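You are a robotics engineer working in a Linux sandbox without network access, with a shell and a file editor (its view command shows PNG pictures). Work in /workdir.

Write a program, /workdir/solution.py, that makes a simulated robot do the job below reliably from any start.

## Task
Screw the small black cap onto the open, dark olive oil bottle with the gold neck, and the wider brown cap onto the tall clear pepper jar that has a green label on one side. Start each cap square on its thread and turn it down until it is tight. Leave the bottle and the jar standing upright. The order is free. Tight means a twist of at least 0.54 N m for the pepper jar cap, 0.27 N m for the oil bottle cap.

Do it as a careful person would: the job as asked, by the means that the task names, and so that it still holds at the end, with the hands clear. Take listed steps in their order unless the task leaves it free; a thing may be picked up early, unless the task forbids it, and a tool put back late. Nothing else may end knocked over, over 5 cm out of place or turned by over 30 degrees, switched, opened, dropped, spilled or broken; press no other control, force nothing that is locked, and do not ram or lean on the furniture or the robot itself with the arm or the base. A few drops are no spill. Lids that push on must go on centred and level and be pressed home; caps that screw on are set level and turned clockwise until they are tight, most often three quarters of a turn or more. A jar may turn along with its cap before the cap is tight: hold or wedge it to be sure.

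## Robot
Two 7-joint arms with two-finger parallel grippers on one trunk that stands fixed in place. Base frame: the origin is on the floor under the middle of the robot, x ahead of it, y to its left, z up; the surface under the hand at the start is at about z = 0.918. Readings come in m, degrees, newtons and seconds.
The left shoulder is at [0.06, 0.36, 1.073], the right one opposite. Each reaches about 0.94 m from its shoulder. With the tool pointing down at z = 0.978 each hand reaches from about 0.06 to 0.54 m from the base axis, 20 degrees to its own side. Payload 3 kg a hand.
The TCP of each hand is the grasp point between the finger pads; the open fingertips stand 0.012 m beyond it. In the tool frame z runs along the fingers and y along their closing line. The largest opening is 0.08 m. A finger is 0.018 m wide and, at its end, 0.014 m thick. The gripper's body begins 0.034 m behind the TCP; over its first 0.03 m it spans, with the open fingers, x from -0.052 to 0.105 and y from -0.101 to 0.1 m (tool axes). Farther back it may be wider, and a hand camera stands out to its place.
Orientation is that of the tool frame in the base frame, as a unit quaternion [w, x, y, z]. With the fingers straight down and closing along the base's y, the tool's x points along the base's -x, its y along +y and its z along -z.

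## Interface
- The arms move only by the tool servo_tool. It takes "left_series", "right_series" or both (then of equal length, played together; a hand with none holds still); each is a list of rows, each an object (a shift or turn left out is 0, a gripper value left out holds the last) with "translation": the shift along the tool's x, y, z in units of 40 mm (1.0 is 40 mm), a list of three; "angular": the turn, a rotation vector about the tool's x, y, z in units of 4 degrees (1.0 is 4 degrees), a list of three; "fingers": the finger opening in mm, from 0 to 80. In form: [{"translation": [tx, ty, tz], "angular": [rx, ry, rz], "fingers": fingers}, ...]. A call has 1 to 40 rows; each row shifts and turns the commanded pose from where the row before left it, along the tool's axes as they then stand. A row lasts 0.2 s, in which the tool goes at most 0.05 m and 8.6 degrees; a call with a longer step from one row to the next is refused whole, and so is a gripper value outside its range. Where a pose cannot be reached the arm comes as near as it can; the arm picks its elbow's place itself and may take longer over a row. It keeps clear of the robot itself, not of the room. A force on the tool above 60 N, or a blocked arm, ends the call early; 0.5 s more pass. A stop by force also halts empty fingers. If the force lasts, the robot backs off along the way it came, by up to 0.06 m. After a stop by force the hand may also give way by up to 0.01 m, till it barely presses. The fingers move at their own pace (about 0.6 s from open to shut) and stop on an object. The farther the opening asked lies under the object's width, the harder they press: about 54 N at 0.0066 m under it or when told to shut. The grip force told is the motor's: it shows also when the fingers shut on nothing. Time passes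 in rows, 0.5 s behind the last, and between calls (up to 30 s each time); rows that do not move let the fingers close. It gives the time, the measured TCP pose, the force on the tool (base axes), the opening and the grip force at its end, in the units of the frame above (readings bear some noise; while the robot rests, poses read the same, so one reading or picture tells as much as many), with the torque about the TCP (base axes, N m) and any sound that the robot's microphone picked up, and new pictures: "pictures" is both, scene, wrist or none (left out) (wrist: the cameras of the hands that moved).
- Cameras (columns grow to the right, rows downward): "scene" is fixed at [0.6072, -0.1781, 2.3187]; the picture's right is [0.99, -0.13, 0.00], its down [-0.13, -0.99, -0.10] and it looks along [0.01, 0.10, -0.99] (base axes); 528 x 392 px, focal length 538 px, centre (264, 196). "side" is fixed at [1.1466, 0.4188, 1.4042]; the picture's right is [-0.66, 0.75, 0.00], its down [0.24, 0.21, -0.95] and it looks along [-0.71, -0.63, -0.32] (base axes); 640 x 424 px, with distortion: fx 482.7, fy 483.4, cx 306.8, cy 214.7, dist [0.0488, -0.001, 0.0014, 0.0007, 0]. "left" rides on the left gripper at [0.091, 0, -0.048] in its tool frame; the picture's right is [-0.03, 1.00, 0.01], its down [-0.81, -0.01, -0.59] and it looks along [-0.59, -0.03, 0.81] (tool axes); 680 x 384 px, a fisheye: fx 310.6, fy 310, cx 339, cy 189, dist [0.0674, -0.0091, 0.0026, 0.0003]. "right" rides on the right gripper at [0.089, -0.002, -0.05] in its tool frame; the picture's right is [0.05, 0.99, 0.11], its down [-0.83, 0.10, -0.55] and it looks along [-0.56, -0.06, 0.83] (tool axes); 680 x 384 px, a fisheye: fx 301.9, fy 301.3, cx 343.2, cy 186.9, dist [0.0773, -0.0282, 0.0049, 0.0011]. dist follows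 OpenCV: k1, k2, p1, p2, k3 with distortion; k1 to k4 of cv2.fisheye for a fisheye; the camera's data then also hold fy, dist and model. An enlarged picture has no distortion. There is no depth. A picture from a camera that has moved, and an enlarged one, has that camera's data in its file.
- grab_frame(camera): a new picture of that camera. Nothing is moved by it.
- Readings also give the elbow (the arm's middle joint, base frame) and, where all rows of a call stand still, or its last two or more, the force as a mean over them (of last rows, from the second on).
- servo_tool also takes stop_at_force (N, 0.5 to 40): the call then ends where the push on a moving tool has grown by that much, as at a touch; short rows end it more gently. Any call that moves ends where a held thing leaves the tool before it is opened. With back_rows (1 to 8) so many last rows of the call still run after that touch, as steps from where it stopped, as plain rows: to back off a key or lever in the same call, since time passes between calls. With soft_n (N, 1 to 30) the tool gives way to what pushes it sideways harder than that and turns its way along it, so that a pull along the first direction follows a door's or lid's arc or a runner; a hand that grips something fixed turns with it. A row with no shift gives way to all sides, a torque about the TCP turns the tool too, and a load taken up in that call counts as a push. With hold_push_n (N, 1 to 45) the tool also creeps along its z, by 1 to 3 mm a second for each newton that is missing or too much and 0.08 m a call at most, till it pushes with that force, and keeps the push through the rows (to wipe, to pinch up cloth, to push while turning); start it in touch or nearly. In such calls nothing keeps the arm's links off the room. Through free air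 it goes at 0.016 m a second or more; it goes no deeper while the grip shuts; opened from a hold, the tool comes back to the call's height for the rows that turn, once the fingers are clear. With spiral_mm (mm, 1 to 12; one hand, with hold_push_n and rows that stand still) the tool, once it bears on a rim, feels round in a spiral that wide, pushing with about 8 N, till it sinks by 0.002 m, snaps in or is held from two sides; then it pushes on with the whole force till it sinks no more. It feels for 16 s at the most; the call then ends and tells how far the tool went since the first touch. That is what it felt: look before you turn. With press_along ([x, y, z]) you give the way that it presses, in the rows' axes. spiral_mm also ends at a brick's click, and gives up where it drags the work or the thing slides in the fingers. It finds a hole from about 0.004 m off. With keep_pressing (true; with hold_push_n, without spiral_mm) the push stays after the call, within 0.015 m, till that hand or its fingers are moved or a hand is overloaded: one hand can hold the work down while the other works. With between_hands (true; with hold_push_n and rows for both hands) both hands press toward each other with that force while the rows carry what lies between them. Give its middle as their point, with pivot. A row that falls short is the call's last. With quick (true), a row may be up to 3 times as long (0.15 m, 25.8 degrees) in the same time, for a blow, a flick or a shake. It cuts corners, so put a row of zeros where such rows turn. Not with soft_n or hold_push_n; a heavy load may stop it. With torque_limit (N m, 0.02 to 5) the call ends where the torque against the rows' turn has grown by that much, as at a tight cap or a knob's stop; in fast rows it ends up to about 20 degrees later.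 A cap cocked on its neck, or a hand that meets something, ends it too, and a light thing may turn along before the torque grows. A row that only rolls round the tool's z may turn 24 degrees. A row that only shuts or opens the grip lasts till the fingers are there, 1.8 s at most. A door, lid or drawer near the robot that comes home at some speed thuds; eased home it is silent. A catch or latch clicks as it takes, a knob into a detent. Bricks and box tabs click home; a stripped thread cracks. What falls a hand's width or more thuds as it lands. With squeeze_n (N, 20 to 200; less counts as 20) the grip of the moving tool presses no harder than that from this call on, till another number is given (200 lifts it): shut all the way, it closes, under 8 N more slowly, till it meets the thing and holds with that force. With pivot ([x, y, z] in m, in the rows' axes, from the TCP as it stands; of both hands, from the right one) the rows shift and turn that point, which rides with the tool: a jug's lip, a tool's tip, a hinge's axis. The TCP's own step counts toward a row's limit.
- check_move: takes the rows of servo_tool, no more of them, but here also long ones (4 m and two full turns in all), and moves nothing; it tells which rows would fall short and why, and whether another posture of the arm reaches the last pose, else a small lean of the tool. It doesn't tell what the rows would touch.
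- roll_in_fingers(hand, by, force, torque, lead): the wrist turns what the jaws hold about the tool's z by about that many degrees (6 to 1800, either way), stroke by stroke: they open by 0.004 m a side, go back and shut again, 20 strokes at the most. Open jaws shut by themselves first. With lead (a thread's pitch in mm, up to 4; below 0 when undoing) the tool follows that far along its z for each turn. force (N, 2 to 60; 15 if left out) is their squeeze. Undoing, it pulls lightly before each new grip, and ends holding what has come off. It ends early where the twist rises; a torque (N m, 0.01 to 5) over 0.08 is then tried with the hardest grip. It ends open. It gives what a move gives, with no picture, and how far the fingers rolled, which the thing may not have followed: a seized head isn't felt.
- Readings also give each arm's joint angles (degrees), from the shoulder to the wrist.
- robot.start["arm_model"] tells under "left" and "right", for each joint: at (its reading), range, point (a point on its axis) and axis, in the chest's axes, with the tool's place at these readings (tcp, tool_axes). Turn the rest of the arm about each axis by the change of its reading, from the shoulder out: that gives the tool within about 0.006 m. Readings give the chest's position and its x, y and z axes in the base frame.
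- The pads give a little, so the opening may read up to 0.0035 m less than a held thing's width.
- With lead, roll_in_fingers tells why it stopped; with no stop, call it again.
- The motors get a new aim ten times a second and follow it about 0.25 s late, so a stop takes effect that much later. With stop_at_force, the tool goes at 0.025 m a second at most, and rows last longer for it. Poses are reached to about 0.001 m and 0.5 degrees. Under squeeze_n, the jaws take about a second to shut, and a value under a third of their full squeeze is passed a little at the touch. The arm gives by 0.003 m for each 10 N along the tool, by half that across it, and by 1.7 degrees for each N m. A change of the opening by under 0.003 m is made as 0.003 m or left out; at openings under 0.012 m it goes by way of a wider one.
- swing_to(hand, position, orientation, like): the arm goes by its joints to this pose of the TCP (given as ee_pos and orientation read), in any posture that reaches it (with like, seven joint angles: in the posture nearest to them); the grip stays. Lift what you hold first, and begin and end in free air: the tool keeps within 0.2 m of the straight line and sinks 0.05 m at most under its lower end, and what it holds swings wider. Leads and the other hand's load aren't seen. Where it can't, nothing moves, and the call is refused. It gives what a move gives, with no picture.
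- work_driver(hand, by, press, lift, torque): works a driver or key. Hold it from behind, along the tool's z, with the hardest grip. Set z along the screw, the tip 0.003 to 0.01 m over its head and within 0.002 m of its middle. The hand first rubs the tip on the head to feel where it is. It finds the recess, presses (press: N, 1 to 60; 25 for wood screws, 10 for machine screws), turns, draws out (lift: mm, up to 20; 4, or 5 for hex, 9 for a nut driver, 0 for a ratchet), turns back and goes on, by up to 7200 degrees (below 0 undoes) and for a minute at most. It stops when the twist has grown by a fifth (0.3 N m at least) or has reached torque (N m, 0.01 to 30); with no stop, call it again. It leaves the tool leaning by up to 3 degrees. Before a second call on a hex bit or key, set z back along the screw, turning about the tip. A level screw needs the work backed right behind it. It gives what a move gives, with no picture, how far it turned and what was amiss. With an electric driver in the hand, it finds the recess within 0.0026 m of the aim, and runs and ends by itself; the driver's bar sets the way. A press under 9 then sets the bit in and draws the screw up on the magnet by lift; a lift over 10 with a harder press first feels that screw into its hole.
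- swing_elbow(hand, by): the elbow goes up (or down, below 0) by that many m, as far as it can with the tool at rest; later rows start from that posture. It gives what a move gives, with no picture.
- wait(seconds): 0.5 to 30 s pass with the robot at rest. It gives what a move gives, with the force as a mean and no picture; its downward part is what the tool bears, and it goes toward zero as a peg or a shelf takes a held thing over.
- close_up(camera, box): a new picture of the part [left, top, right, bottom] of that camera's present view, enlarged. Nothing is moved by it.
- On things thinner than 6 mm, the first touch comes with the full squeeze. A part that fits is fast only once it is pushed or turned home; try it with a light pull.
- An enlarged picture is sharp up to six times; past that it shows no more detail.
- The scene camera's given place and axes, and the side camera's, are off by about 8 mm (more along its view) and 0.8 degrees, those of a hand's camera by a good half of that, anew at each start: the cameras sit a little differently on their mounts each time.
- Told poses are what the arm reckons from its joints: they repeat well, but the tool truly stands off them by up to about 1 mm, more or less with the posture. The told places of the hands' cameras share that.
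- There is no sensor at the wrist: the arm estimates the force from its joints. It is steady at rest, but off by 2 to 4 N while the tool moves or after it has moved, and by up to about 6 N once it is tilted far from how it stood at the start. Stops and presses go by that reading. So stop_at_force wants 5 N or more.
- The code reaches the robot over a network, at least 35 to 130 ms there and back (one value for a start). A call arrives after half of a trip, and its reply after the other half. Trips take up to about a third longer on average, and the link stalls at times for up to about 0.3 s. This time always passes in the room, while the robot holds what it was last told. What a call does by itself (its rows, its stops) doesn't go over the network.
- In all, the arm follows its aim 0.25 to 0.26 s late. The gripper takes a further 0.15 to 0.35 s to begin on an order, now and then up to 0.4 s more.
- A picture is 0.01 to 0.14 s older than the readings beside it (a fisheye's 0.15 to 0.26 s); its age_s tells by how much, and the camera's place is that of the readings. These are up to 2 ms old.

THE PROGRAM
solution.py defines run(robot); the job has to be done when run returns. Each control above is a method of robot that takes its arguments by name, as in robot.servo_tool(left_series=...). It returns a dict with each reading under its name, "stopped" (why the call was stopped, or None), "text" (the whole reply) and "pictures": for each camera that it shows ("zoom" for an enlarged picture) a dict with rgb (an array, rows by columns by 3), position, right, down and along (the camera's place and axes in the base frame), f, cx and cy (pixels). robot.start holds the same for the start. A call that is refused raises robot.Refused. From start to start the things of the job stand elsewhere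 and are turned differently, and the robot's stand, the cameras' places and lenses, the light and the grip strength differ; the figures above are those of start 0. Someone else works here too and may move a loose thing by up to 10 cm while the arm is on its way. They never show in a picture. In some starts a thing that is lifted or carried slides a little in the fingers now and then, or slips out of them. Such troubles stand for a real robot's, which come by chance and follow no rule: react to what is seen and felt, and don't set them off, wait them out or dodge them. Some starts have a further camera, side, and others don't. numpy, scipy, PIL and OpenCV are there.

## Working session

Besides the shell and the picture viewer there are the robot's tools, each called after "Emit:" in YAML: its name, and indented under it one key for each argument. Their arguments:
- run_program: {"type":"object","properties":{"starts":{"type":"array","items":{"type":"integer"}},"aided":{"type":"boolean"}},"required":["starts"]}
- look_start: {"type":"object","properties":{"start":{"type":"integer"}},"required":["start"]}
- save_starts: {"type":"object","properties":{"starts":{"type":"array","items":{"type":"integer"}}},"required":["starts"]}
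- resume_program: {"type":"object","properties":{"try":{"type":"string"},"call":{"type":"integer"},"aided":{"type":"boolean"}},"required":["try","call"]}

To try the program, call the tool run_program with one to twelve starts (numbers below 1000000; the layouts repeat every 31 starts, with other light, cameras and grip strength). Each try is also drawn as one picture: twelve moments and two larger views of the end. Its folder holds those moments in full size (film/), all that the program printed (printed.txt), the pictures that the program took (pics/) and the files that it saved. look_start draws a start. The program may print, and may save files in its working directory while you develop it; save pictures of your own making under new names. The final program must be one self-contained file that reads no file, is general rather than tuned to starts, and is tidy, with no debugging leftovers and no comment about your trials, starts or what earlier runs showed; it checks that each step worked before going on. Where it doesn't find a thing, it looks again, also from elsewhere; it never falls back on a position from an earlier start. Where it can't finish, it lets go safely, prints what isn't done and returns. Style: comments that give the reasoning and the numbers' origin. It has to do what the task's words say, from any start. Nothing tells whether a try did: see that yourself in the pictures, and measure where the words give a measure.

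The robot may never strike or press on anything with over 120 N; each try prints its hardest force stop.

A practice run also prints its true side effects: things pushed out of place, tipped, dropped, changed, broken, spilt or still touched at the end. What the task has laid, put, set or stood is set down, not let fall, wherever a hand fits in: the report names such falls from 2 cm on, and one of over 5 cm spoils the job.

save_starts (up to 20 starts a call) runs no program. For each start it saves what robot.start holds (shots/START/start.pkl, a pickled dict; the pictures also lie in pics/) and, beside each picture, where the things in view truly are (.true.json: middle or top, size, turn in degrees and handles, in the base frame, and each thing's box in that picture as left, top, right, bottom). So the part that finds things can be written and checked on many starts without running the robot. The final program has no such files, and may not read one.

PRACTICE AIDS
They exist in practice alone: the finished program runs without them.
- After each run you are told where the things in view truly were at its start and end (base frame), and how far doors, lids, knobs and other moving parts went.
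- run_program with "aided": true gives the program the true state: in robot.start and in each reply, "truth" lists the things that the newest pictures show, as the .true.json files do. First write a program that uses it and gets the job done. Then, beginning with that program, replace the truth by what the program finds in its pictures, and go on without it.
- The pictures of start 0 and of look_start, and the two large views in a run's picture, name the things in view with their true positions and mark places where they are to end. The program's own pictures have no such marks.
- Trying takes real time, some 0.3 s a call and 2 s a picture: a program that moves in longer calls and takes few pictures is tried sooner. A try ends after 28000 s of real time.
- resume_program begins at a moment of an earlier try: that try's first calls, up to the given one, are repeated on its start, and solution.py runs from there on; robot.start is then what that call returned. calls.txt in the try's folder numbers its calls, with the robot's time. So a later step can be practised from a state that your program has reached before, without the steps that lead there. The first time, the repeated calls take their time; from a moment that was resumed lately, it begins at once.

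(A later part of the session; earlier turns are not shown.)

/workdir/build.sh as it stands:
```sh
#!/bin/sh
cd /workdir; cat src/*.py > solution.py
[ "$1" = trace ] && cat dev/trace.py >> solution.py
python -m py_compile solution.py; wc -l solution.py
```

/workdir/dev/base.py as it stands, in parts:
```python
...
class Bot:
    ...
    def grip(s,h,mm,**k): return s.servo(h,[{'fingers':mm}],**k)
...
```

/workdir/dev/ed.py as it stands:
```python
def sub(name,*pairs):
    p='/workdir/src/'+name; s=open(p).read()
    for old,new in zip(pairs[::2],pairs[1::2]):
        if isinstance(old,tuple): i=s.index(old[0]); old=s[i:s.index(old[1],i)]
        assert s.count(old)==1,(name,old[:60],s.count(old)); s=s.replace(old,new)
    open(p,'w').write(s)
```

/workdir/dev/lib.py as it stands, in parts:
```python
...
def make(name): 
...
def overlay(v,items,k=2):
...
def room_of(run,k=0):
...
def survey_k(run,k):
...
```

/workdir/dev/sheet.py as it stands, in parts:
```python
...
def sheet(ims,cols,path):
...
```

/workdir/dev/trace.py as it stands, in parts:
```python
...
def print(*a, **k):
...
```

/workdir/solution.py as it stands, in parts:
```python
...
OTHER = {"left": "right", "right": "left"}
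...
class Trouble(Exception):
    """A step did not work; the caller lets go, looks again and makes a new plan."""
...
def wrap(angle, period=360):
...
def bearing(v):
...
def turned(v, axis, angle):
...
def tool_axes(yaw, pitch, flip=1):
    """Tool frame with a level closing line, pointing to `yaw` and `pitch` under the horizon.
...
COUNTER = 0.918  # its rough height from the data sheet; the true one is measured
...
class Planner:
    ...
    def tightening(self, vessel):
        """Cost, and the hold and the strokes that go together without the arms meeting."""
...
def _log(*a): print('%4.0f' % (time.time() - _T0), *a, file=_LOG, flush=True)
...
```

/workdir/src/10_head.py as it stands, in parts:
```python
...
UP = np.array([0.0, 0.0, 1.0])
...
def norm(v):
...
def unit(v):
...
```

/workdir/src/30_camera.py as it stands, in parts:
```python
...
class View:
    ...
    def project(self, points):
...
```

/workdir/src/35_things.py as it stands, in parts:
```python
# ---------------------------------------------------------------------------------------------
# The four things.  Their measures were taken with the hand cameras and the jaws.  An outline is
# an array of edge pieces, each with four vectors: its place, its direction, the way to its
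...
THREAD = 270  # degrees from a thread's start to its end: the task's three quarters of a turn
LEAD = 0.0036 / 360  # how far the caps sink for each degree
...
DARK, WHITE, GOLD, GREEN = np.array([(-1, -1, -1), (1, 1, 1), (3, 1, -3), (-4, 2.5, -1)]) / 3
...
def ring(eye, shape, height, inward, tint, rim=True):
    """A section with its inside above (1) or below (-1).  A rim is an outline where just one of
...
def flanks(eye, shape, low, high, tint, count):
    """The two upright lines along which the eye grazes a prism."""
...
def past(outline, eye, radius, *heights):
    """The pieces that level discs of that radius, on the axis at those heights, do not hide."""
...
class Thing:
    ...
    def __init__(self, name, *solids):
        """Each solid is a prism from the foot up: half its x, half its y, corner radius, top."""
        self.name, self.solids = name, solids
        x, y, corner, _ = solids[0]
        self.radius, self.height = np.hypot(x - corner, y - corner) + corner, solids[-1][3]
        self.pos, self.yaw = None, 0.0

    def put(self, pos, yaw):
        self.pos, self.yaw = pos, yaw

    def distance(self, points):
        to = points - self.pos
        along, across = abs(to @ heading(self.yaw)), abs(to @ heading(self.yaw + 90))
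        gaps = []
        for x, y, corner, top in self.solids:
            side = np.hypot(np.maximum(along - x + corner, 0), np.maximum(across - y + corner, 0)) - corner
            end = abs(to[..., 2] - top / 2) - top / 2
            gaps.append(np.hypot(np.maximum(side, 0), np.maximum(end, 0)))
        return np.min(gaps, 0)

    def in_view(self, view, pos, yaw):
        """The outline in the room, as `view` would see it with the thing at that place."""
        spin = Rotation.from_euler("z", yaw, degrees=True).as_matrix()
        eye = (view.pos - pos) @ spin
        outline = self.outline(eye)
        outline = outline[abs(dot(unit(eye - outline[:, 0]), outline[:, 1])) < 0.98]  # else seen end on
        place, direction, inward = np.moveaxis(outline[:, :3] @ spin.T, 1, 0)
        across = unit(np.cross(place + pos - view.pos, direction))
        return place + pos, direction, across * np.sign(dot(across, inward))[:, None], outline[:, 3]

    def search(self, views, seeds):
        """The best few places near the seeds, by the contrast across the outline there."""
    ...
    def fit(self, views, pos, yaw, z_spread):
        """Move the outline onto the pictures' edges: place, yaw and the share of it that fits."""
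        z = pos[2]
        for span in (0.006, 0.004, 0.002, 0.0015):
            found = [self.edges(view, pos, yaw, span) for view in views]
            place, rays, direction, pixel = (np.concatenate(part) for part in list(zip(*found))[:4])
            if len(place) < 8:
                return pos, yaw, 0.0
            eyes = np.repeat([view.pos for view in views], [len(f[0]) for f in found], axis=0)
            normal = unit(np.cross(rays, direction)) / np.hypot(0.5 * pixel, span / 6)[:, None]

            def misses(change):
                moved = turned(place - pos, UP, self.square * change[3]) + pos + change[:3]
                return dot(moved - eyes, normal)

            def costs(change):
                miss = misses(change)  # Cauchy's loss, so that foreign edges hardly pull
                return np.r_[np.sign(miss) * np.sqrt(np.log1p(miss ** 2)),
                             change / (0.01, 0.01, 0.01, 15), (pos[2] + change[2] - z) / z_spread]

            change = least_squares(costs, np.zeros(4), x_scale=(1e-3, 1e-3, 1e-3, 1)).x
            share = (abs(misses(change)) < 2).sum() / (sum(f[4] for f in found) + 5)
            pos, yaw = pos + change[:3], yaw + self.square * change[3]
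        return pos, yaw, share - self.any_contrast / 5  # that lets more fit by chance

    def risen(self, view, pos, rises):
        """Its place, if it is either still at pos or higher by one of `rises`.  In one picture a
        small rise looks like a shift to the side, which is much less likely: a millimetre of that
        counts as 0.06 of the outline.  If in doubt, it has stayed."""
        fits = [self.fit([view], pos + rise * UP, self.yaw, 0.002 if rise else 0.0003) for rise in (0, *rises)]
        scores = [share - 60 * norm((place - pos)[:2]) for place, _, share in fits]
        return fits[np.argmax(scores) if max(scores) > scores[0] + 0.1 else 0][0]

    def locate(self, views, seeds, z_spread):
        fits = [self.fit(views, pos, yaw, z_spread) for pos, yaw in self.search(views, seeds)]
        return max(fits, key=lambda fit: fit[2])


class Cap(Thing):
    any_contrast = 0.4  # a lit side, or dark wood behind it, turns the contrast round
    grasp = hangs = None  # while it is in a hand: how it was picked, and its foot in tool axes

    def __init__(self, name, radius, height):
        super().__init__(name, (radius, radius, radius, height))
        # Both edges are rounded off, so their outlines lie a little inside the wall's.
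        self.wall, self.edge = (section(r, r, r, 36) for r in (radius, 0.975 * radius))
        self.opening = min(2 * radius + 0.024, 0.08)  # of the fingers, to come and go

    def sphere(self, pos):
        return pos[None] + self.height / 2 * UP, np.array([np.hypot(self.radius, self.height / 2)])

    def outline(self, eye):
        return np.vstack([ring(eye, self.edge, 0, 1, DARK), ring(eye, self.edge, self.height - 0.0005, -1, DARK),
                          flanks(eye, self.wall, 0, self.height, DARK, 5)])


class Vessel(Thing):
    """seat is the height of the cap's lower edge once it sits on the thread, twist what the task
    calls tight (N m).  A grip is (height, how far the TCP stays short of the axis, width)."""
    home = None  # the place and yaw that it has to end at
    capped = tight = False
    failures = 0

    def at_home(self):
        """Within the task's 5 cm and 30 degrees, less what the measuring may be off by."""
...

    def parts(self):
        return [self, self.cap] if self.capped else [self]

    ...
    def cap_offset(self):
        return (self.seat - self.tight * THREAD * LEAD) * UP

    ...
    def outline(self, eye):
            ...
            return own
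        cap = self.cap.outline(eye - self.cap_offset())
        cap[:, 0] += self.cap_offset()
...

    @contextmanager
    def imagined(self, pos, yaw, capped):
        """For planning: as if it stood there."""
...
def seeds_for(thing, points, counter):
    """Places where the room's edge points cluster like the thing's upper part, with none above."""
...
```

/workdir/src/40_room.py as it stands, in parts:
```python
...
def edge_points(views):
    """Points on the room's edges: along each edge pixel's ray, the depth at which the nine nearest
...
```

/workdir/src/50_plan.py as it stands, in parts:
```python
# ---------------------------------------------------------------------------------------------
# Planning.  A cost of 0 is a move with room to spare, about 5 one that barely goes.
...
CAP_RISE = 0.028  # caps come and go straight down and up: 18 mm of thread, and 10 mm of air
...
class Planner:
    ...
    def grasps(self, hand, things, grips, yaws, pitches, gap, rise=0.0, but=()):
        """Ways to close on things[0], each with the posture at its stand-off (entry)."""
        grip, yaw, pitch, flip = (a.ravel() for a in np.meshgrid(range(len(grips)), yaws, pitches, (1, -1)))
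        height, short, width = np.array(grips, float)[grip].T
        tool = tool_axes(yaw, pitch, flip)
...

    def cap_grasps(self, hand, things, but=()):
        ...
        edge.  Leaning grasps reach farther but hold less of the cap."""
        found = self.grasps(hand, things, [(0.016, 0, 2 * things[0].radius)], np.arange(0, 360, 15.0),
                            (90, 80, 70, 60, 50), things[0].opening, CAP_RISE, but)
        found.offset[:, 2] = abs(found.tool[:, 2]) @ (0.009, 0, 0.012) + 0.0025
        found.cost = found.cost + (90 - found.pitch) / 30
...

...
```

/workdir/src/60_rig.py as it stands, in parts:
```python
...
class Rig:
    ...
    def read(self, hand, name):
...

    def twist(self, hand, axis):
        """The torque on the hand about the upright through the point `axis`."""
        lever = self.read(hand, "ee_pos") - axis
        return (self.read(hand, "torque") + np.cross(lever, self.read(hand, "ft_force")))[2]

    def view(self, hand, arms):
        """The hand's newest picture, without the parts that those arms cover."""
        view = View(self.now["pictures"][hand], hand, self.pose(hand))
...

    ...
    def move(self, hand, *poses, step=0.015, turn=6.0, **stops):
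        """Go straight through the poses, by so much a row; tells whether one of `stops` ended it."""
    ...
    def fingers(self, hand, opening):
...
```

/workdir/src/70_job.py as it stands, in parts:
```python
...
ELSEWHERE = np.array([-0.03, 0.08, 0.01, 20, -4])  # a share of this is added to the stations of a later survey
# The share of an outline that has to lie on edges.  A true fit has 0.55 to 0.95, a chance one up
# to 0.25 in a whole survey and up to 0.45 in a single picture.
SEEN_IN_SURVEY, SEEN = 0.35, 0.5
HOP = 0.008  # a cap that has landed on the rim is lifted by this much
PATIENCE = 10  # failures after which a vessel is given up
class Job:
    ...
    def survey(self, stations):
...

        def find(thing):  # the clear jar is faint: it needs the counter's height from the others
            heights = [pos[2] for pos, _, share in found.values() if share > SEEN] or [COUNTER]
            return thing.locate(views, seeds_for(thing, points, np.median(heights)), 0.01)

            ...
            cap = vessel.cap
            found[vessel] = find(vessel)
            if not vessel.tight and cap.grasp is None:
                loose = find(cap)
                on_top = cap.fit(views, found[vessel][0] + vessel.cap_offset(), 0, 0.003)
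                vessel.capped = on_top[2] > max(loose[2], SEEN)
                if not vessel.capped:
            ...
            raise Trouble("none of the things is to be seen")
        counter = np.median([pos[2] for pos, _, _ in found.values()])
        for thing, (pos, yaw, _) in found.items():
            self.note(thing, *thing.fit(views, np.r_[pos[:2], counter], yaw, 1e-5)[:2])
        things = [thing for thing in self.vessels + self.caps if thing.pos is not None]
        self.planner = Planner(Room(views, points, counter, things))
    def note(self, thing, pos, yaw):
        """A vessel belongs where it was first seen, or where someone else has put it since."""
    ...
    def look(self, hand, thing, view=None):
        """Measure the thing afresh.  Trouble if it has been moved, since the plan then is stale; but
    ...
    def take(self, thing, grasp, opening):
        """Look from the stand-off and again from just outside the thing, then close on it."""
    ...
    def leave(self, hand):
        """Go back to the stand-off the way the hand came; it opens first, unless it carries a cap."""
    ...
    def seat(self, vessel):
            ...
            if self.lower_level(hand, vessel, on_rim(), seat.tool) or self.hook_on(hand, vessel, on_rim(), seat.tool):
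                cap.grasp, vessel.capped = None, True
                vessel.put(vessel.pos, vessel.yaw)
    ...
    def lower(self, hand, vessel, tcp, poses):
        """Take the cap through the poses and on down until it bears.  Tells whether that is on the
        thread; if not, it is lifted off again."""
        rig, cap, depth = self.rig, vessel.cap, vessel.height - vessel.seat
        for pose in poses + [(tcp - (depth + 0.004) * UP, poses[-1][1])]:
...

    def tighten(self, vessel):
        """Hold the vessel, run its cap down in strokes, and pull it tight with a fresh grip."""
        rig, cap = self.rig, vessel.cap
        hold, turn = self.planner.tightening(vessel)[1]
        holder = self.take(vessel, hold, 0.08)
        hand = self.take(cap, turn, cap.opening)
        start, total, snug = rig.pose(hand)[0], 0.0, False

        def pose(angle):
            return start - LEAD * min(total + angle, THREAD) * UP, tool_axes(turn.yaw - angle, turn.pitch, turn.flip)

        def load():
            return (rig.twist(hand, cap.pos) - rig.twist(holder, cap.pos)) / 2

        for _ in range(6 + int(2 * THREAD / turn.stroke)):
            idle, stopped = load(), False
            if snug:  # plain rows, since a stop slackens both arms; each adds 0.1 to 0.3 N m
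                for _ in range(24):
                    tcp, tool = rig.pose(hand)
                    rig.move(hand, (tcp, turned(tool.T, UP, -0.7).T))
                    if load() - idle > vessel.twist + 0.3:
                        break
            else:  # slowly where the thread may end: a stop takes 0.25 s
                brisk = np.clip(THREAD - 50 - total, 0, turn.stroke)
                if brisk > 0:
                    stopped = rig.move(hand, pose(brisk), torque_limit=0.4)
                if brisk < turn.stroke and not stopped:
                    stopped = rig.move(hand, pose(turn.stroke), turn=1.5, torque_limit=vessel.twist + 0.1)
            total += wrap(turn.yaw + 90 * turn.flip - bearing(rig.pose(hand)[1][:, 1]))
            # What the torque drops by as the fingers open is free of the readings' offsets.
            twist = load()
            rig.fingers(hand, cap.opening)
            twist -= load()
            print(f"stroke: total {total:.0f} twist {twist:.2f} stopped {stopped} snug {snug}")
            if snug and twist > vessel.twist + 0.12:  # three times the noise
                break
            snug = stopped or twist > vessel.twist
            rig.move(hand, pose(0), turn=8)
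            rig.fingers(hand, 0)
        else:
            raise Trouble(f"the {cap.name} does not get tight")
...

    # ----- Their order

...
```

```bash
cd /workdir && export OMP_NUM_THREADS=1 OPENBLAS_NUM_THREADS=1 && cp -r src out/src_before_size && python - <<'E'
exec(open('/workdir/dev/ed.py').read())
sub('35_things.py',
('# The four things.','# ------'),
'''# The four things.  Their nominal measures were taken with the hand cameras and the jaws; how large
# they truly are is measured against those.  An outline is an array of edge pieces, each with four
# vectors: its place, its direction, the way to its inside, and the mix of red, green and blue that
# is higher inside than outside.
''',
'''        x, y, corner, _ = solids[0]
        self.radius, self.height = np.hypot(x - corner, y - corner) + corner, solids[-1][3]
        self.pos, self.yaw = None, 0.0
''','''        self.pos, self.yaw = None, 0.0
        self.resize(1.0)

    def resize(self, size):
        (x, y, corner, _), self.size = self.solids[0], size
        self.radius, self.height = size * (np.hypot(x - corner, y - corner) + corner), size * self.solids[-1][3]
''',
'''        to = points - self.pos
        along''','''        to = (points - self.pos) / self.size
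        along''',
'        return np.min(gaps, 0)','        return self.size * np.min(gaps, 0)',
'        eye = (view.pos - pos) @ spin\n','        eye = (view.pos - pos) @ spin / self.size\n',
'''        across = unit(np.cross(place + pos - view.pos, direction))
        return place + pos, direction,''','''        place = pos + self.size * place
        across = unit(np.cross(place - view.pos, direction))
        return place, direction,''',
('        return np.vstack([ring(eye, self.edge, 0, 1, DARK)','\n\nclass Vessel'),
'''        top = self.height / self.size
        return np.vstack([ring(eye, self.edge, 0, 1, DARK), ring(eye, self.edge, top - 0.0005, -1, DARK),
                          flanks(eye, self.wall, 0, top, DARK, 5)])
''',
'''    def parts(self):''','''    def gauge(self, views, pos, yaw):
        """Size it and its cap, in steps of 2 percent, and give the fit.  A finer step would only add
        noise; so would a change that gains less than 0.05 of the outline, or leaves half unfitted."""
        fits = {}
        for size in 1 + 0.02 * np.arange(-4, 5):
            self.resize(size)
            fits[size] = self.fit(views, pos, yaw, 0.01)
        size = max(fits, key=lambda size: fits[size][2])
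        for thing in (self, self.cap):
            thing.resize(size if fits[size][2] > max(fits[1][2] + 0.05, 0.5) else 1.0)
        return fits[self.size]

    def parts(self):''',
'        return (self.seat - self.tight * THREAD * LEAD) * UP','        return self.size * (self.seat - self.tight * THREAD * LEAD) * UP',
('        cap = self.cap.outline(eye - self.cap_offset())','\n    @contextmanager'),
'''        offset, (radius, _, _, height) = self.cap_offset() / self.size, self.cap.solids[0]
        cap = self.cap.outline(eye - offset)
        cap[:, 0] += offset
        own = own[own[:, 0, 2] < self.seat - 0.005]
        return np.vstack([past(own, eye, radius + 0.001, offset[2], offset[2] + height), cap])
''')
sub('50_plan.py',
'height, short, width = np.array(grips, float)[grip].T','height, short, width = things[0].size * np.array(grips)[grip].T',
('        found = self.grasps(hand, things, [(0.016','        found.offset[:, 2]'),
'''        cap = things[0]
        found = self.grasps(hand, things, [(0.016, 0, 2 * cap.radius / cap.size)], np.arange(0, 360, 15.0),
                            (90, 80, 70, 60, 50), cap.opening, CAP_RISE, but)
''')
sub('70_job.py',
'''            found[vessel] = find(vessel)
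''','''            found[vessel] = find(vessel)
            if vessel.home is None:
                found[vessel] = vessel.gauge(views, *found[vessel][:2])
''',
'vessel.height - vessel.seat','vessel.height - vessel.cap_offset()[2]')
E
cat > dev/t41.py <<'E'
exec(open('/workdir/dev/lib.py').read())
for d in sorted(glob.glob('runs/%s*'%sys.argv[1])):
    run=d[5:]
    if run=='032_start28': P,T=room_of(run,1); V=survey_k(run,0)
    else: P,T=room_of(run,0); V=survey_k(run,0)
    for v in T[:2]:
        r=[]
        for s in (.94,.96,.98,1,1.02,1.04,1.06): v.resize(s); r.append(v.fit(V,v.pos,v.yaw,.01)[2])
        print(run,v.name[:3],np.round(r,2),flush=True)
E
(python dev/t41.py 031 > out/s1.txt 2>&1 & python dev/t41.py 032 > out/s2.txt 2>&1; wait); cat out/s1.txt out/s2.txt
```

```text
031_start14 oil [0.76 0.78 0.83 0.81 0.7  0.62 0.44]
031_start14 pep [0.65 0.69 0.74 0.76 0.74 0.61 0.51]
031_start17 oil [0.74 0.77 0.81 0.76 0.66 0.6  0.42]
031_start17 pep [0.61 0.67 0.69 0.72 0.68 0.59 0.52]
031_start19 oil [0.76 0.77 0.8  0.77 0.68 0.61 0.45]
031_start19 pep [0.36 0.44 0.57 0.6  0.55 0.43 0.36]
031_start20 oil [0.72 0.78 0.8  0.79 0.71 0.62 0.29]
031_start20 pep [0.39 0.47 0.53 0.58 0.56 0.48 0.39]
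031_start21 oil [0.77 0.78 0.82 0.8  0.7  0.64 0.37]
031_start21 pep [0.5  0.6  0.7  0.73 0.7  0.6  0.5 ]
031_start23 oil [0.69 0.72 0.76 0.73 0.66 0.59 0.37]
031_start23 pep [0.5  0.56 0.66 0.67 0.63 0.54 0.45]
031_start24 oil [0.72 0.75 0.77 0.78 0.71 0.63 0.34]
031_start24 pep [0.37 0.39 0.43 0.43 0.42 0.37 0.33]
031_start26 oil [0.67 0.71 0.72 0.71 0.65 0.57 0.52]
031_start26 pep [0.43 0.54 0.64 0.68 0.66 0.58 0.43]
032_start10 oil [0.69 0.71 0.74 0.74 0.64 0.58 0.38]
032_start10 pep [0.56 0.63 0.66 0.65 0.61 0.53 0.46]
032_start27 oil [0.71 0.74 0.76 0.72 0.64 0.58 0.51]
032_start27 pep [0.43 0.5  0.59 0.6  0.58 0.48 0.39]
032_start28 oil [0.69 0.72 0.75 0.74 0.67 0.59 0.53]
032_start28 pep [0.43 0.43 0.48 0.51 0.5  0.44 0.39]
032_start29 oil [0.63 0.67 0.71 0.72 0.64 0.57 0.49]
032_start29 pep [0.36 0.43 0.52 0.55 0.5  0.45 0.38]
032_start30 oil [0.7  0.71 0.73 0.68 0.6  0.55 0.5 ]
032_start30 pep [0.4  0.43 0.52 0.56 0.56 0.49 0.44]
032_start4 oil [0.84 0.86 0.9  0.88 0.78 0.72 0.42]
032_start4 pep [0.58 0.66 0.74 0.76 0.7  0.6  0.5 ]
032_start7 oil [0.8  0.83 0.86 0.85 0.76 0.7  0.46]
032_start7 pep [0.68 0.75 0.81 0.8  0.74 0.66 0.58]
032_start8 oil [0.77 0.79 0.83 0.78 0.67 0.63 0.41]
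032_start8 pep [0.59 0.6  0.67 0.7  0.67 0.59 0.49]
```

```bash
cd /workdir && export OMP_NUM_THREADS=1 OPENBLAS_NUM_THREADS=1 && cat > dev/t41.py <<'E'
exec(open('/workdir/dev/lib.py').read())
for d in sorted(glob.glob('runs/%s*'%sys.argv[1])):
    run=d[5:]
    if run=='032_start28': P,T=room_of(run,1); V=survey_k(run,0); T=T[:2]+T[3:]
    else: P,T=room_of(run,0); V=survey_k(run,0)
    z=np.mean([c.fit(V,c.pos,0,.01)[0][2] for c in T[2:]]); out=[]
    for v in T[:2]:
        r=[]
        for s in (.96,.98,1,1.02,1.04): v.resize(s); r.append(v.fit(V,np.r_[v.pos[:2],z],v.yaw,1e-5)[2])
        out.append(np.round(r,2))
    print(run[4:],'dz %.1f'%((z-P.room.counter)*1000),*out,flush=True)
E
(python dev/t41.py 031 > out/s1.txt 2>&1 & python dev/t41.py 032 > out/s2.txt 2>&1; wait); cat out/s1.txt out/s2.txt
```

```text
start14 dz -0.4 [0.39 0.52 0.78 0.61 0.36] [0.63 0.7  0.76 0.71 0.57]
start17 dz -0.5 [0.39 0.52 0.77 0.56 0.37] [0.61 0.68 0.71 0.68 0.54]
start19 dz -0.2 [0.37 0.5  0.76 0.56 0.35] [0.41 0.51 0.59 0.52 0.38]
start20 dz -0.3 [0.35 0.41 0.76 0.6  0.38] [0.38 0.49 0.58 0.54 0.4 ]
start21 dz -0.2 [0.4  0.54 0.77 0.63 0.34] [0.52 0.65 0.73 0.67 0.54]
start23 dz -0.3 [0.37 0.46 0.74 0.55 0.37] [0.53 0.62 0.67 0.6  0.52]
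start24 dz -0.7 [0.36 0.47 0.77 0.56 0.37] [0.39 0.42 0.45 0.42 0.34]
start26 dz -0.3 [0.32 0.38 0.69 0.56 0.35] [0.5  0.62 0.68 0.63 0.53]
start10 dz -0.8 [0.33 0.53 0.72 0.55 0.32] [0.59 0.62 0.64 0.61 0.5 ]
start27 dz -1.1 [0.37 0.42 0.67 0.61 0.36] [0.43 0.5  0.59 0.55 0.41]
start28 dz -0.1 [0.36 0.42 0.7  0.58 0.35] [0.44 0.48 0.51 0.48 0.43]
start29 dz -0.9 [0.37 0.42 0.6  0.59 0.39] [0.35 0.43 0.53 0.49 0.35]
start30 dz -0.4 [0.38 0.43 0.65 0.56 0.35] [0.44 0.49 0.56 0.53 0.46]
start4 dz -0.4 [0.43 0.6  0.87 0.69 0.43] [0.62 0.69 0.75 0.69 0.56]
start7 dz -0.8 [0.43 0.59 0.83 0.69 0.43] [0.67 0.74 0.78 0.74 0.64]
start8 dz -0.7 [0.38 0.53 0.72 0.66 0.45] [0.62 0.66 0.7  0.66 0.55]
```

```bash
cd /workdir && export OMP_NUM_THREADS=1 OPENBLAS_NUM_THREADS=1 && python - <<'E'
exec(open('/workdir/dev/ed.py').read())
sub('35_things.py',
('    def gauge(self','    def parts(self):'),
'''    def gauge(self, views, pos, yaw):
        """Size it and its cap by the outline that fits best with its foot at pos.  That is known to
        2 mm, so finer steps than 2 percent, or a change that gains little, would only add noise."""
        shares = {}
        for percent in range(-8, 9, 2):
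            self.resize(1 + percent / 100)
            shares[self.size] = self.fit(views, pos, yaw, 1e-5)[2] + 0.08 * (percent == 0)
        for thing in (self, self.cap):
            thing.resize(max(shares, key=shares.get))

''',
'''            eyes = np.repeat([view.pos for view in views], [len(f[0]) for f in found], axis=0)
''','''            owner = np.repeat(range(len(views)), [len(f[0]) for f in found])
            eyes = np.array([view.pos for view in views])[owner]
''',
('            share = (abs(misses(change)) < 2)','\n    def risen'),
'''            fitting = abs(misses(change)) < 2
            pos, yaw = pos + change[:3], yaw + self.square * change[3]
        shares = np.bincount(owner, fitting, len(views)) / [f[4] + 5 for f in found]
        global DBG; DBG=shares,fitting.sum()/(sum(f[4] for f in found)+5)
        best = np.sort(shares)[len(views) * 2 // 3:]
        return pos, yaw, best.mean() - self.any_contrast / 5  # that lets more fit by chance
''')
sub('70_job.py',
'''            if vessel.home is None:
                found[vessel] = vessel.gauge(views, *found[vessel][:2])
''','',
('        counter = np.median([pos[2] for pos, _, _ in','        things = [thing for thing in self.vessels + self.caps'),
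'''        # The low caps count twice, since their feet come out right whatever their size.
        counter = np.median([found[thing][0][2] for thing in self.vessels + 2 * self.caps if thing in found])
        for thing, (pos, yaw, _) in found.items():
            pos = np.r_[pos[:2], counter]
            if thing in self.vessels and thing.home is None:
                thing.gauge(views, pos, yaw)
            self.note(thing, *thing.fit(views, pos, yaw, 1e-5)[:2])
''')
E
cat > dev/t42.py <<'E'
exec(open('/workdir/dev/lib.py').read())
import os
for run in sys.argv[1:]:
    P,T=room_of(run,0); V=survey_k(run,0); f=f'out/pts/{run}.0.npy'
    if not os.path.exists(f): np.save(f,edge_points(V))
    pts=np.load(f); out=[]
    def m(t,pos,yaw,zs=.01):
        r=t.fit(V,pos,yaw,zs); s=np.sort(DBG[0]); return r[0],np.array([DBG[1],s[12:].mean(),s[16:].mean()])-t.any_contrast/5
    for t in T:
        true=m(t,t.pos,t.yaw)[1]
        S=seeds_for(t,pts[t.distance(pts)>.04],P.room.counter)
        false=np.max([r for p,r in (m(t,*a) for a in t.search(V,S)) if norm(p-t.pos)>.03],0)
        out.append('%s/%s'%tuple(' '.join('%.0f'%(100*x) for x in a) for a in (true,false)))
    for v in T[:2]: out.append('top '+' '.join('%.0f'%(100*x) for x in m(v.cap,v.pos+v.cap_offset(),0,.003)[1]))
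    print(run[4:],' | '.join(out),flush=True)
E
(python dev/t42.py 031_start24 031_start19 031_start20 030_start22 030_start25 > out/s1.txt 2>&1 & python dev/t42.py 032_start29 032_start7 032_start10 030_start16 030_start3 > out/s2.txt 2>&1; wait); cat out/s1.txt out/s2.txt
```

```text
start24 78 75 79/20 23 26 | 43 64 70/23 26 28 | 74 82 82/36 44 49 | 64 78 81/30 34 37 | top 26 24 26 | top 20 23 24
start19 77 76 78/18 21 23 | 60 74 78/29 32 34 | 78 82 82/24 31 35 | 59 77 82/26 28 31 | top 29 29 31 | top 18 21 23
start20 79 80 81/17 24 28 | 58 70 76/30 33 34 | 82 82 82/27 30 33 | 77 81 82/30 32 34 | top 30 29 30 | top 16 19 23
start22 84 84 86/19 27 34 | 75 79 82/42 49 54 | 86 82 82/38 44 49 | 90 82 82/24 29 35 | top 35 42 47 | top 22 27 31
start25 75 78 81/13 23 28 | 70 75 77/22 26 29 | 84 82 82/32 38 42 | 88 82 82/25 32 37 | top 26 25 26 | top 22 28 35
start29 72 71 74/19 22 24 | 55 67 73/23 26 29 | 75 80 82/38 42 46 | 66 78 80/28 34 38 | top 24 23 25 | top 17 18 21
start7 85 85 86/26 31 35 | 80 78 80/27 34 35 | 87 82 82/38 38 41 | 90 82 82/28 33 36 | top 36 37 40 | top 24 23 25
start10 74 75 76/22 28 31 | 65 70 72/30 36 40 | 84 81 82/29 33 36 | 75 79 81/33 34 37 | top 31 35 38 | top 24 26 31
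start16 75 77 81/13 20 24 | 68 79 82/24 28 31 | 72 82 82/25 31 35 | 69 81 82/25 29 34 | top 24 26 29 | top 12 16 19
start3 73 74 78/16 23 27 | 70 75 79/22 26 28 | 79 82 82/29 33 38 | 68 81 82/27 31 39 | top 30 30 33 | top 17 23 26
```

```bash
cd /workdir && export OMP_NUM_THREADS=1 OPENBLAS_NUM_THREADS=1 && cat > dev/t41.py <<'E'
exec(open('/workdir/dev/lib.py').read())
for run in sys.argv[1:]:
    P,T=room_of(run,0); V=survey_k(run,0)
    z=np.max([c.fit(V,c.pos,0,.01)[0][2] for c in T[2:]]); out=[]
    for v in T[:2]:
        r=[]
        for s in (.96,.98,1.02,1.04,1): v.resize(s); r.append(v.fit(V,np.r_[v.pos[:2],z],v.yaw,1e-5)[2])
        out.append(np.round(r,2))
    y=[(v.fit(V,v.pos,v.yaw+a,.01)[2],DBG[1]) for a in (0,90,180,270)]
    print(run[4:],*out,*np.round(y,2).T,flush=True)
E
(python dev/t41.py 031_start24 031_start19 031_start20 030_start22 030_start25 > out/s1.txt 2>&1 & python dev/t41.py 032_start29 032_start7 032_start10 030_start16 030_start3 > out/s2.txt 2>&1; wait); cat out/s1.txt out/s2.txt
```

```text
start24 [0.4  0.59 0.58 0.4  0.78] [0.63 0.7  0.65 0.54 0.71] [0.7  0.49 0.52 0.39] [0.43 0.32 0.41 0.27]
start19 [0.49 0.66 0.59 0.4  0.8 ] [0.57 0.71 0.65 0.5  0.79] [0.78 0.44 0.57 0.43] [0.6  0.33 0.48 0.33]
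start20 [0.5  0.62 0.64 0.44 0.81] [0.52 0.65 0.7  0.55 0.76] [0.76 0.4  0.59 0.38] [0.58 0.27 0.4  0.29]
start22 [0.55 0.6  0.75 0.46 0.8 ] [0.65 0.7  0.75 0.64 0.79] [0.8  0.43 0.62 0.43] [0.75 0.35 0.53 0.37]
start25 [0.41 0.64 0.61 0.39 0.78] [0.61 0.7  0.7  0.59 0.76] [0.76 0.39 0.55 0.49] [0.7  0.34 0.48 0.41]
start29 [0.51 0.54 0.61 0.47 0.69] [0.5  0.6  0.64 0.47 0.7 ] [0.73 0.41 0.58 0.44] [0.55 0.28 0.47 0.28]
start7 [0.51 0.77 0.78 0.56 0.86] [0.73 0.76 0.74 0.7  0.78] [0.8  0.52 0.55 0.49] [0.8  0.49 0.52 0.46]
start10 [0.53 0.65 0.58 0.42 0.77] [0.64 0.69 0.68 0.54 0.7 ] [0.72 0.48 0.52 0.4 ] [0.65 0.43 0.48 0.33]
start16 [0.42 0.63 0.46 0.34 0.77] [0.58 0.7  0.68 0.56 0.79] [0.79 0.43 0.56 0.4 ] [0.68 0.29 0.45 0.34]
start3 [0.42 0.57 0.59 0.36 0.73] [0.56 0.69 0.69 0.57 0.76] [0.77 0.41 0.55 0.44] [0.7  0.32 0.51 0.36]
```

```bash
cd /workdir && export OMP_NUM_THREADS=1 OPENBLAS_NUM_THREADS=1 && python - <<'E'
exec(open('/workdir/dev/ed.py').read())
sub('35_things.py',
'''        """Move the outline onto the pictures' edges: place, yaw and the share of it that fits."""
''','''        """Move the outline onto the pictures' edges: place, yaw and the share of it that fits.  That
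        is taken from the best third of the views, since other things may hide it in the rest."""
''',
'''        global DBG; DBG=shares,fitting.sum()/(sum(f[4] for f in found)+5)
''','',
('    def locate(self','\n\nclass Cap'),
'''    def locate(self, views, seeds, z_spread):
        """The best fit near the seeds; a square thing is then tried with each of its sides forward."""
        def best(starts):
            return max((self.fit(views, *start, z_spread) for start in starts), key=lambda fit: fit[2])

        pos, yaw, _ = best(self.search(views, seeds))
        return best((pos, yaw + turn) for turn in range(0, 360, 90 if self.square else 360))
''',
'''    failures = 0
''','''    wound = 0.0  # by how much its cap has been turned since it was set on
    failures = 0
''')
sub('70_job.py',
('# The share of an outline','HOP = '),
'''# The share of an outline that has to lie on edges: a true fit has about 0.75, a chance one about
# 0.35.  In a survey chance has more places and views to choose from.
SEEN, SEEN_IN_SURVEY = 0.5, 0.55
''',
'if share > SEEN] or [COUNTER]','if share > SEEN_IN_SURVEY] or [COUNTER]',
'max(loose[2], SEEN)','max(loose[2], SEEN_IN_SURVEY)',
'cap.grasp, vessel.capped = None, True','cap.grasp, vessel.capped, vessel.wound = None, True, 0.0',
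('    def tighten(self','    # ----- Their order'),
'''    def tighten(self, vessel):
        """Hold the vessel, run its cap down in strokes, and pull it tight with a fresh grip."""
        rig, cap = self.rig, vessel.cap
        hold, turn = self.planner.tightening(vessel)[1]
        holder = self.take(vessel, hold, 0.08)
        hand = self.take(cap, turn, cap.opening)
        top, snug = rig.pose(hand)[0] + LEAD * vessel.wound * UP, False

        def pose(angle):
            """The hand so far into its stroke; it sinks with the cap."""
            return (top - LEAD * min(vessel.wound + angle, THREAD) * UP,
                    tool_axes(turn.yaw - angle, turn.pitch, turn.flip))

        for _ in range(6 + int(2 * THREAD / turn.stroke)):
            stopped = False
            if snug:
                self.pull_tight(hand, vessel)
            else:  # slowly where the thread may end, since a stop takes 0.25 s
                brisk = np.clip(THREAD - 50 - vessel.wound, 0, turn.stroke)
                if brisk > 0:
                    stopped = rig.move(hand, pose(brisk), torque_limit=0.4)
                if brisk < turn.stroke and not stopped:
                    stopped = rig.move(hand, pose(turn.stroke), turn=1.5, torque_limit=vessel.twist + 0.1)
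            vessel.wound += wrap(turn.yaw + 90 * turn.flip - bearing(rig.pose(hand)[1][:, 1]))
            twist = rig.twist(hand, cap.pos)
            rig.fingers(hand, cap.opening)
            twist -= rig.twist(hand, cap.pos)  # this drop is free of the readings' offsets
            if snug and twist > vessel.twist + 3 * TWIST_NOISE:
                break
            snug = stopped or twist > vessel.twist
            rig.move(hand, pose(0), turn=8)
            rig.fingers(hand, 0)
        else:
            raise Trouble(f"the {cap.name} does not get tight")
        if vessel.wound < THREAD / 2:  # it is cocked: turned back off the thread, it drops level
            while vessel.wound > -20:
                vessel.wound -= turn.stroke
                for angle, opening in ((turn.stroke, 0), (0, cap.opening)):
                    rig.move(hand, pose(angle))
                    rig.fingers(hand, opening)
            vessel.wound = 0.0
            raise Trouble(f"the {cap.name} was not square on its thread")
        self.leave(hand)
        self.leave(holder)
        vessel.tight = True
        print(f"The {cap.name} is tight on the {vessel.name}: {twist:.2f} N m after {vessel.wound:.0f} degrees.")
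        self.look(hand, vessel)

    def pull_tight(self, hand, vessel):
        """Turn on in plain rows, since a stop slackens both arms.  As the arms give 1.7 degrees for
        each N m, a row of 0.7 degrees adds about 0.2 N m."""
        rig, axis = self.rig, vessel.cap.pos
        idle = rig.twist(hand, axis)
        for _ in range(24):
            tcp, tool = rig.pose(hand)
            rig.move(hand, (tcp, turned(tool.T, UP, -0.7).T))
            if rig.twist(hand, axis) - idle > vessel.twist + 5 * TWIST_NOISE:
                return

''',
'''HOP = 0.008 ''','''TWIST_NOISE = 0.06  # N m; the scatter of the twist that is read on a cap that runs freely
HOP = 0.008 ''')
sub('60_rig.py',
('    def twist(self','    def view(self'),
'''    def twist(self, hand, axis):
        """The torque between this hand and the other, about the upright through the point `axis`."""
        own, other = (self.read(arm, "torque") + np.cross(self.read(arm, "ee_pos") - axis, self.read(arm, "ft_force"))
                      for arm in (hand, OTHER[hand]))
        return (own - other)[2] / 2

''')
E
./build.sh trace; cat >> solution.py <<'E'

_ll = Job.lower_level; _done = set()
def _ll2(self, hand, vessel, tcp, tool):
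    if vessel in _done: return _ll(self, hand, vessel, tcp, tool)
    r = _ll(self, hand, vessel, tcp, tool) if False else None
    _done.add(vessel); cap = vessel.cap; lever = -tool @ cap.hangs; axis = tool[:, 1]; lean = 6 if self.rig.robot.start['left_ee_pos'][0] * 1e4 % 2 < 1 else 10
    _log('!! LEAN', lean)
    poses = [(tcp - lever + turned(lever, axis, lean) + out * np.cross(axis, UP) + air * UP, turned(tool.T, axis, lean).T) for out, air in ((.002, .012), (.002, .001), (0, -.001))]
    return self.lower(hand, vessel, tcp + .004 * UP, poses)
Job.lower_level = _ll2
E
python -c "import solution"
```

```text
1786 solution.py
```

Emit:
run_program:
  starts: [42,44,57,61]
  aided: true

```text
start 42: the program ran to its end; ended at 352 s after 204 calls; force stops 0; side effects: none; picture: runs/034_start42/film.png
truly, at the start (base frame, m): olive oil bottle middle [0.585, -0.133, 1.042], turned -47.0 degrees; pepper jar middle [0.672, -0.027, 1.019], turned 13.0 degrees; vinegar bottle cap middle [0.72, -0.203, 1.181], turned -161.0 degrees; paper bag middle [0.732, -0.197, 1.053]; vinegar bottle middle [0.72, -0.202, 1.054], turned -161.0 degrees; paper towel roll middle [0.696, -0.437, 1.09], turned -101.0 degrees
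truly, at the end (base frame, m): olive oil bottle middle [0.584, -0.133, 1.042], turned -48.0 degrees; pepper jar middle [0.673, -0.027, 1.019], turned 12.0 degrees; oil bottle cap middle [0.584, -0.133, 1.157], turned -10.0 degrees
truly, parts that move: salt jar clasp turns from 0 (shut) to 100 (open) degrees: 0 at the start, 0 to 0 on the way, 0 at the end; salt jar lid turns from 0 (shut) to 125 (open) degrees: -0 at the start, -0 to -0 on the way, -0 at the end
The black cap is tight on the oil bottle: 0.67 N m after 273 degrees.
The brown cap is tight on the pepper jar: 0.94 N m after 273 degrees.
calls 204 real 741

start 44: the program ran to its end; ended at 1735 s after 532 calls; force stops 0; side effects: none; picture: runs/034_start44/film.png
truly, at the start (base frame, m): olive oil bottle middle [0.493, -0.042, 1.027], turned -114.0 degrees; pepper jar middle [0.62, -0.121, 1.004], turned 61.0 degrees; vinegar bottle cap middle [0.594, -0.313, 1.166], turned -160.0 degrees; paper bag middle [0.605, -0.307, 1.038]; vinegar bottle middle [0.594, -0.312, 1.039], turned -160.0 degrees; paper towel roll middle [0.562, -0.518, 1.077], turned -163.0 degrees; salt jar clasp middle [0.782, 0.337, 0.991], turned to 0.0 degrees (shut 0.0, open 100.0)
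truly, at the end (base frame, m): olive oil bottle middle [0.501, -0.033, 1.027], turned -116.0 degrees; pepper jar middle [0.621, -0.121, 1.004], turned 61.0 degrees; vinegar bottle cap middle [0.594, -0.313, 1.166], turned -160.0 degrees; paper towel roll middle [0.562, -0.518, 1.077], turned -163.0 degrees
truly, parts that move: salt jar clasp turns from 0 (shut) to 100 (open) degrees: 0 at the start, 0 to 0 on the way, 0 at the end; salt jar lid turns from 0 (shut) to 125 (open) degrees: -0 at the start, -0 to -0 on the way, -0 at the end
The black cap is tight on the oil bottle: 0.65 N m after 273 degrees.
Looking again, since the oil bottle is not where it should be.
Looking again, since the brown cap is not where it should be.
The brown cap is not to be seen standing on the counter.
The brown cap is not to be seen standing on the counter.
The brown cap is not to be seen standing on the counter.
The brown cap is not to be seen standing on the counter.
The brown cap is not to be seen standing on the counter.
The brown cap is not to be seen standing on the counter.
The brown cap is not to be seen standing on the counter.
The brown cap is not to be seen standing on the counter.
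The brown cap is not to be seen standing on the counter.
The brown cap is not to be seen standing on the counter.
The brown cap is not to be seen standing on the counter.
The brown cap is not to be seen standing on the counter.
The brown cap is not to be seen standing on the counter.
The brown cap is not to be seen standing on the counter.
The brown cap is not to be seen standing on the counter.
The brown cap is not to be seen standing on the counter.
The brown cap is not to be seen standing on the counter.
The brown cap is not to be seen standing on the counter.
Not done: the brown cap is not tight on the pepper jar
calls 532 real 2445

start 57: the program ran to its end; ended at 1736 s after 556 calls; force stops 0; side effects: none; picture: runs/034_start57/film.png
truly, at the start (base frame, m): olive oil bottle middle [0.446, -0.066, 1.03], turned 23.0 degrees; pepper jar middle [0.54, 0.039, 1.007], turned 75.0 degrees; vinegar bottle cap middle [0.49, -0.248, 1.169], turned -167.0 degrees; paper bag middle [0.502, -0.244, 1.041]; vinegar bottle middle [0.49, -0.247, 1.043], turned -167.0 degrees; paper towel roll middle [0.407, -0.456, 1.084], turned -82.0 degrees; salt jar clasp middle [0.742, 0.365, 0.995], turned to 0.0 degrees (shut 0.0, open 100.0); oil bottle cap middle [0.68, 0.13, 0.918], turned -73.0 degrees
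truly, at the end (base frame, m): olive oil bottle middle [0.445, -0.066, 1.03], turned 22.0 degrees; pepper jar middle [0.54, 0.039, 1.007], turned 75.0 degrees; vinegar bottle cap middle [0.49, -0.248, 1.169], turned -167.0 degrees; paper towel roll middle [0.407, -0.456, 1.084], turned -82.0 degrees
truly, parts that move: salt jar clasp turns from 0 (shut) to 100 (open) degrees: 0 at the start, 0 to 0 on the way, 0 at the end; salt jar lid turns from 0 (shut) to 125 (open) degrees: -0 at the start, -0 to -0 on the way, -0 at the end; food cupboard right door turns from 0 (shut) to 105 (open) degrees: 0 at the start, 0 to 0 on the way, 0 at the end; mixer speed dial turns from 0 (shut) to 120 (open) degrees: 0 at the start, 0 to 0 on the way, 0 at the end
The black cap is tight on the oil bottle: 0.60 N m after 276 degrees.
Looking again, since the brown cap is not where it should be.
The brown cap is not to be seen standing on the counter.
The brown cap is not to be seen standing on the counter.
The brown cap is not to be seen standing on the counter.
The brown cap is not to be seen standing on the counter.
The brown cap is not to be seen standing on the counter.
The brown cap is not to be seen standing on the counter.
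The brown cap is not to be seen standing on the counter.
The brown cap is not to be seen standing on the counter.
The brown cap is not to be seen standing on the counter.
The brown cap is not to be seen standing on the counter.
The brown cap is not to be seen standing on the counter.
The brown cap is not to be seen standing on the counter.
The brown cap is not to be seen standing on the counter.
The brown cap is not to be seen standing on the counter.
The brown cap is not to be seen standing on the counter.
The brown cap is not to be seen standing on the counter.
The brown cap is not to be seen standing on the counter.
The brown cap is not to be seen standing on the counter.
The brown cap is not to be seen standing on the counter.
Not done: the brown cap is not tight on the pepper jar
calls 556 real 2477

start 61: the program ran to its end; ended at 356 s after 206 calls; force stops 0; side effects: none; picture: runs/034_start61/film.png
truly, at the start (base frame, m): olive oil bottle middle [0.387, -0.072, 1.041], turned -136.0 degrees; pepper jar middle [0.671, -0.153, 1.018], turned -5.0 degrees; vinegar bottle cap middle [0.526, -0.325, 1.18], turned -163.0 degrees; paper bag middle [0.538, -0.319, 1.052]; vinegar bottle middle [0.526, -0.324, 1.054], turned -163.0 degrees; paper towel roll middle [0.502, -0.591, 1.089], turned -143.0 degrees; salt jar clasp middle [0.731, 0.323, 1.005], turned to 0.0 degrees (shut 0.0, open 100.0); salt jar lid middle [0.77, 0.304, 1.0], turned to -0.0 degrees (shut 0.0, open 125.0); oil bottle cap middle [0.655, 0.106, 0.929], turned -149.0 degrees; salt jar middle [0.77, 0.304, 0.956], turned -115.0 degrees; pepper jar cap middle [0.645, -0.034, 0.931], turned -126.0 degrees
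truly, at the end (base frame, m): olive oil bottle middle [0.388, -0.068, 1.041], turned -137.0 degrees; pepper jar middle [0.67, -0.152, 1.018], turned -6.0 degrees; vinegar bottle cap middle [0.526, -0.325, 1.18], turned -163.0 degrees; paper towel roll middle [0.502, -0.591, 1.089], turned -143.0 degrees; paper bag middle [0.538, -0.319, 1.052]; oil bottle cap middle [0.388, -0.068, 1.156], turned -105.0 degrees; vinegar bottle middle [0.526, -0.324, 1.054], turned -163.0 degrees
truly, parts that move: salt jar clasp turns from 0 (shut) to 100 (open) degrees: 0 at the start, 0 to 0 on the way, 0 at the end; salt jar lid turns from 0 (shut) to 125 (open) degrees: -0 at the start, -0 to -0 on the way, -0 at the end
The black cap is tight on the oil bottle: 0.60 N m after 269 degrees.
The brown cap is tight on the pepper jar: 1.04 N m after 272 degrees.
calls 206 real 617
```

```bash
cd /workdir && export OMP_NUM_THREADS=1 OPENBLAS_NUM_THREADS=1 && grep -h LEAN runs/034*/log.txt | tr '\n' ' '; for r in 57 44; do sed -n '/== SEAT pepper/,$p' runs/034_start$r/log.txt | sed 's/oF \[[^]]*\]//; s/Tz.*gap/gap/' | grep -v -E "finger pads|mounts|servo . 1[0-9] |swing" | cut -c1-140 | sed -n '6,24p' | grep -v -E "WITHDRAW|SURVEY|Looking|oil b"; done; python - <<'E'
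exec(open('/workdir/dev/lib.py').read())
ims=[]
for run in ('034_start57','034_start44'):
    f=[f for f in fits(run) if f['name']=='brown cap'][-1]; c=make('brown cap')
    V=[f['v']]+survey_k(run,-1)[6:13:2]
    for v in V:
        x,y=(v.project(f['pos'])*2).astype(int)+140; im=np.pad(overlay(v,[(c,f['pos'],0,(255,255,0))],2),((140,140),(140,140),(0,0))); ims.append(im[max(y-120,0):y+120,max(x-130,0):x+130])
sheet(ims,5,'out/a.png')
E
```

```text
 187 !! LEAN 6  539 !! LEAN 6  196 !! LEAN 10  586 !! LEAN 10  198 !! LEAN 6  519 !! LEAN 6  180 !! LEAN 10  431 !! LEAN 10  519 fit pepper jar 1 [0.5389 0.0384 0.9101] moved [0.  0.3 0.2] yaw 75.2 share 0.69 ERR [-1.1 -0.6  1.1] yaw 0.2 tilt 0
 519 !! LEAN 6
 523   #167 t276 servo l 7 {'stop_at_force': 6.5} [0.543  0.041  1.1357] yaw 120.1 F [1.4, 1.4, 0.4] gap 0.0608 57.9    
 527   #168 t278 servo l 5 {'stop_at_force': 6.5} [0.5419 0.0404 1.1256] yaw 120.1 F [0.8, 1.2, 1.4] gap 0.0608 58.3    
 529   #169 t279 servo l 2 {'stop_at_force': 6.5} [0.5403 0.0399 1.1231] yaw 120.1 F [0.3, 1.7, -0.3] gap 0.0608 58.0    
 532   #170 t282 servo l 7 {'stop_at_force': 6.5} [0.5395 0.0386 1.1078] yaw 120.1 F [1.6, 1.6, 2.8] gap 0.0608 57.9   stopped in row 7 (lef
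 535   #171 t283 servo l 1  [0.5385 0.0386 1.1078] yaw 120.1 F [1.1, 1.7, -0.1] gap 0.08 0.0    
 537   #172 t285 servo l 8  [0.5588 0.05   1.1819] yaw 120.0 F [0.2, 1.5, -0.7] gap 0.08 0.0    
 539 fit brown cap 1 [0.5326 0.0314 1.0889] moved [-6.3 -7.  -0.2] yaw 0.0 share 0.14 ERR [-2.4  8.4 22.9] yaw 72.0 tilt 43
 539 !! TROUBLE the brown cap is not where it should be
 544   #177 t291 servo l 2  [0.3144 0.4132 1.3997] yaw 90.2 F [0.7, 1.3, 0.9] gap 0.08 0.1    
 545   #178 t293 servo l 1  [0.3141 0.4129 1.3999] yaw 90.2 F [0.8, 1.1, 2.2] gap 0.08 0.0    
 546   #179 t294 servo r 2  [ 0.3136 -0.4136  1.3999] yaw 89.9 F [-0.3, 1.0, -0.7] gap 0.0546 0.1    
 547   #180 t295 servo r 1  [ 0.3139 -0.4135  1.3999] yaw 89.9 F [-0.3, 0.3, -0.7] gap 0.0796 0.1    
 627 locate pepper jar [0.5401 0.0389 0.9094] yaw 74.4 share 0.65 ERR [ 0.1 -0.1  0.4] yaw -0.6 tilt 0
 586 fit pepper jar 1 [ 0.6215 -0.1203  0.9059] moved [-0.2  0.1  0.4] yaw 61.0 share 0.80 ERR [1.5 0.7 0.9] yaw 0.0 tilt 0
 586 !! LEAN 10
 590   #161 t334 servo l 7 {'stop_at_force': 6.5} [ 0.6224 -0.1251  1.1287] yaw 14.8 F [-0.3, -0.3, -0.6] gap 0.061 63.9    
 593   #162 t336 servo l 5 {'stop_at_force': 6.5} [ 0.6238 -0.125   1.1185] yaw 14.8 F [0.4, -2.3, 1.0] gap 0.061 63.9    
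 595   #163 t337 servo l 2 {'stop_at_force': 6.5} [ 0.6216 -0.1231  1.1152] yaw 15.2 F [1.6, -1.9, -1.0] gap 0.061 63.9    
 600   #164 t339 servo l 7 {'stop_at_force': 6.5} [ 0.6225 -0.121   1.1027] yaw 15.2 F [1.0, -2.8, 0.0] gap 0.061 63.4   stopped in row 7 (l
 603   #165 t341 servo l 1  [ 0.6224 -0.121   1.1027] yaw 15.2 F [1.1, -2.9, -0.6] gap 0.0798 0.1    
 608   #166 t343 servo l 8  [ 0.6213 -0.1203  1.1734] yaw 15.2 F [-0.9, -0.7, 0.7] gap 0.0798 0.2    
 610 fit brown cap 1 [ 0.624  -0.1097  1.086 ] moved [ 2.5 10.5  1.1] yaw 0.0 share 0.39 ERR [ 3.  -0.7 14. ] yaw -179.0 tilt 34
 610 !! TROUBLE the brown cap is not where it should be
 617   #173 t352 servo l 2  [0.3152 0.4128 1.3999] yaw 90.1 F [-1.7, -0.6, 0.4] gap 0.0798 0.0    
 619   #174 t354 servo l 1  [0.3139 0.413  1.4   ] yaw 90.0 F [0.1, -0.4, 0.6] gap 0.0798 0.0    
 619   #175 t355 servo r 2  [ 0.3147 -0.4138  1.3996] yaw 89.8 F [2.1, 0.2, 1.1] gap 0.0796 0.1    
 620   #176 t356 servo r 1  [ 0.3142 -0.4138  1.3996] yaw 89.8 F [1.3, -0.1, 1.0] gap 0.0796 0.1    
 698 locate pepper jar [ 0.6219 -0.12    0.9045] yaw 60.6 share 0.57 ERR [ 0.9  1.  -0.5] yaw -0.4 tilt 0
```

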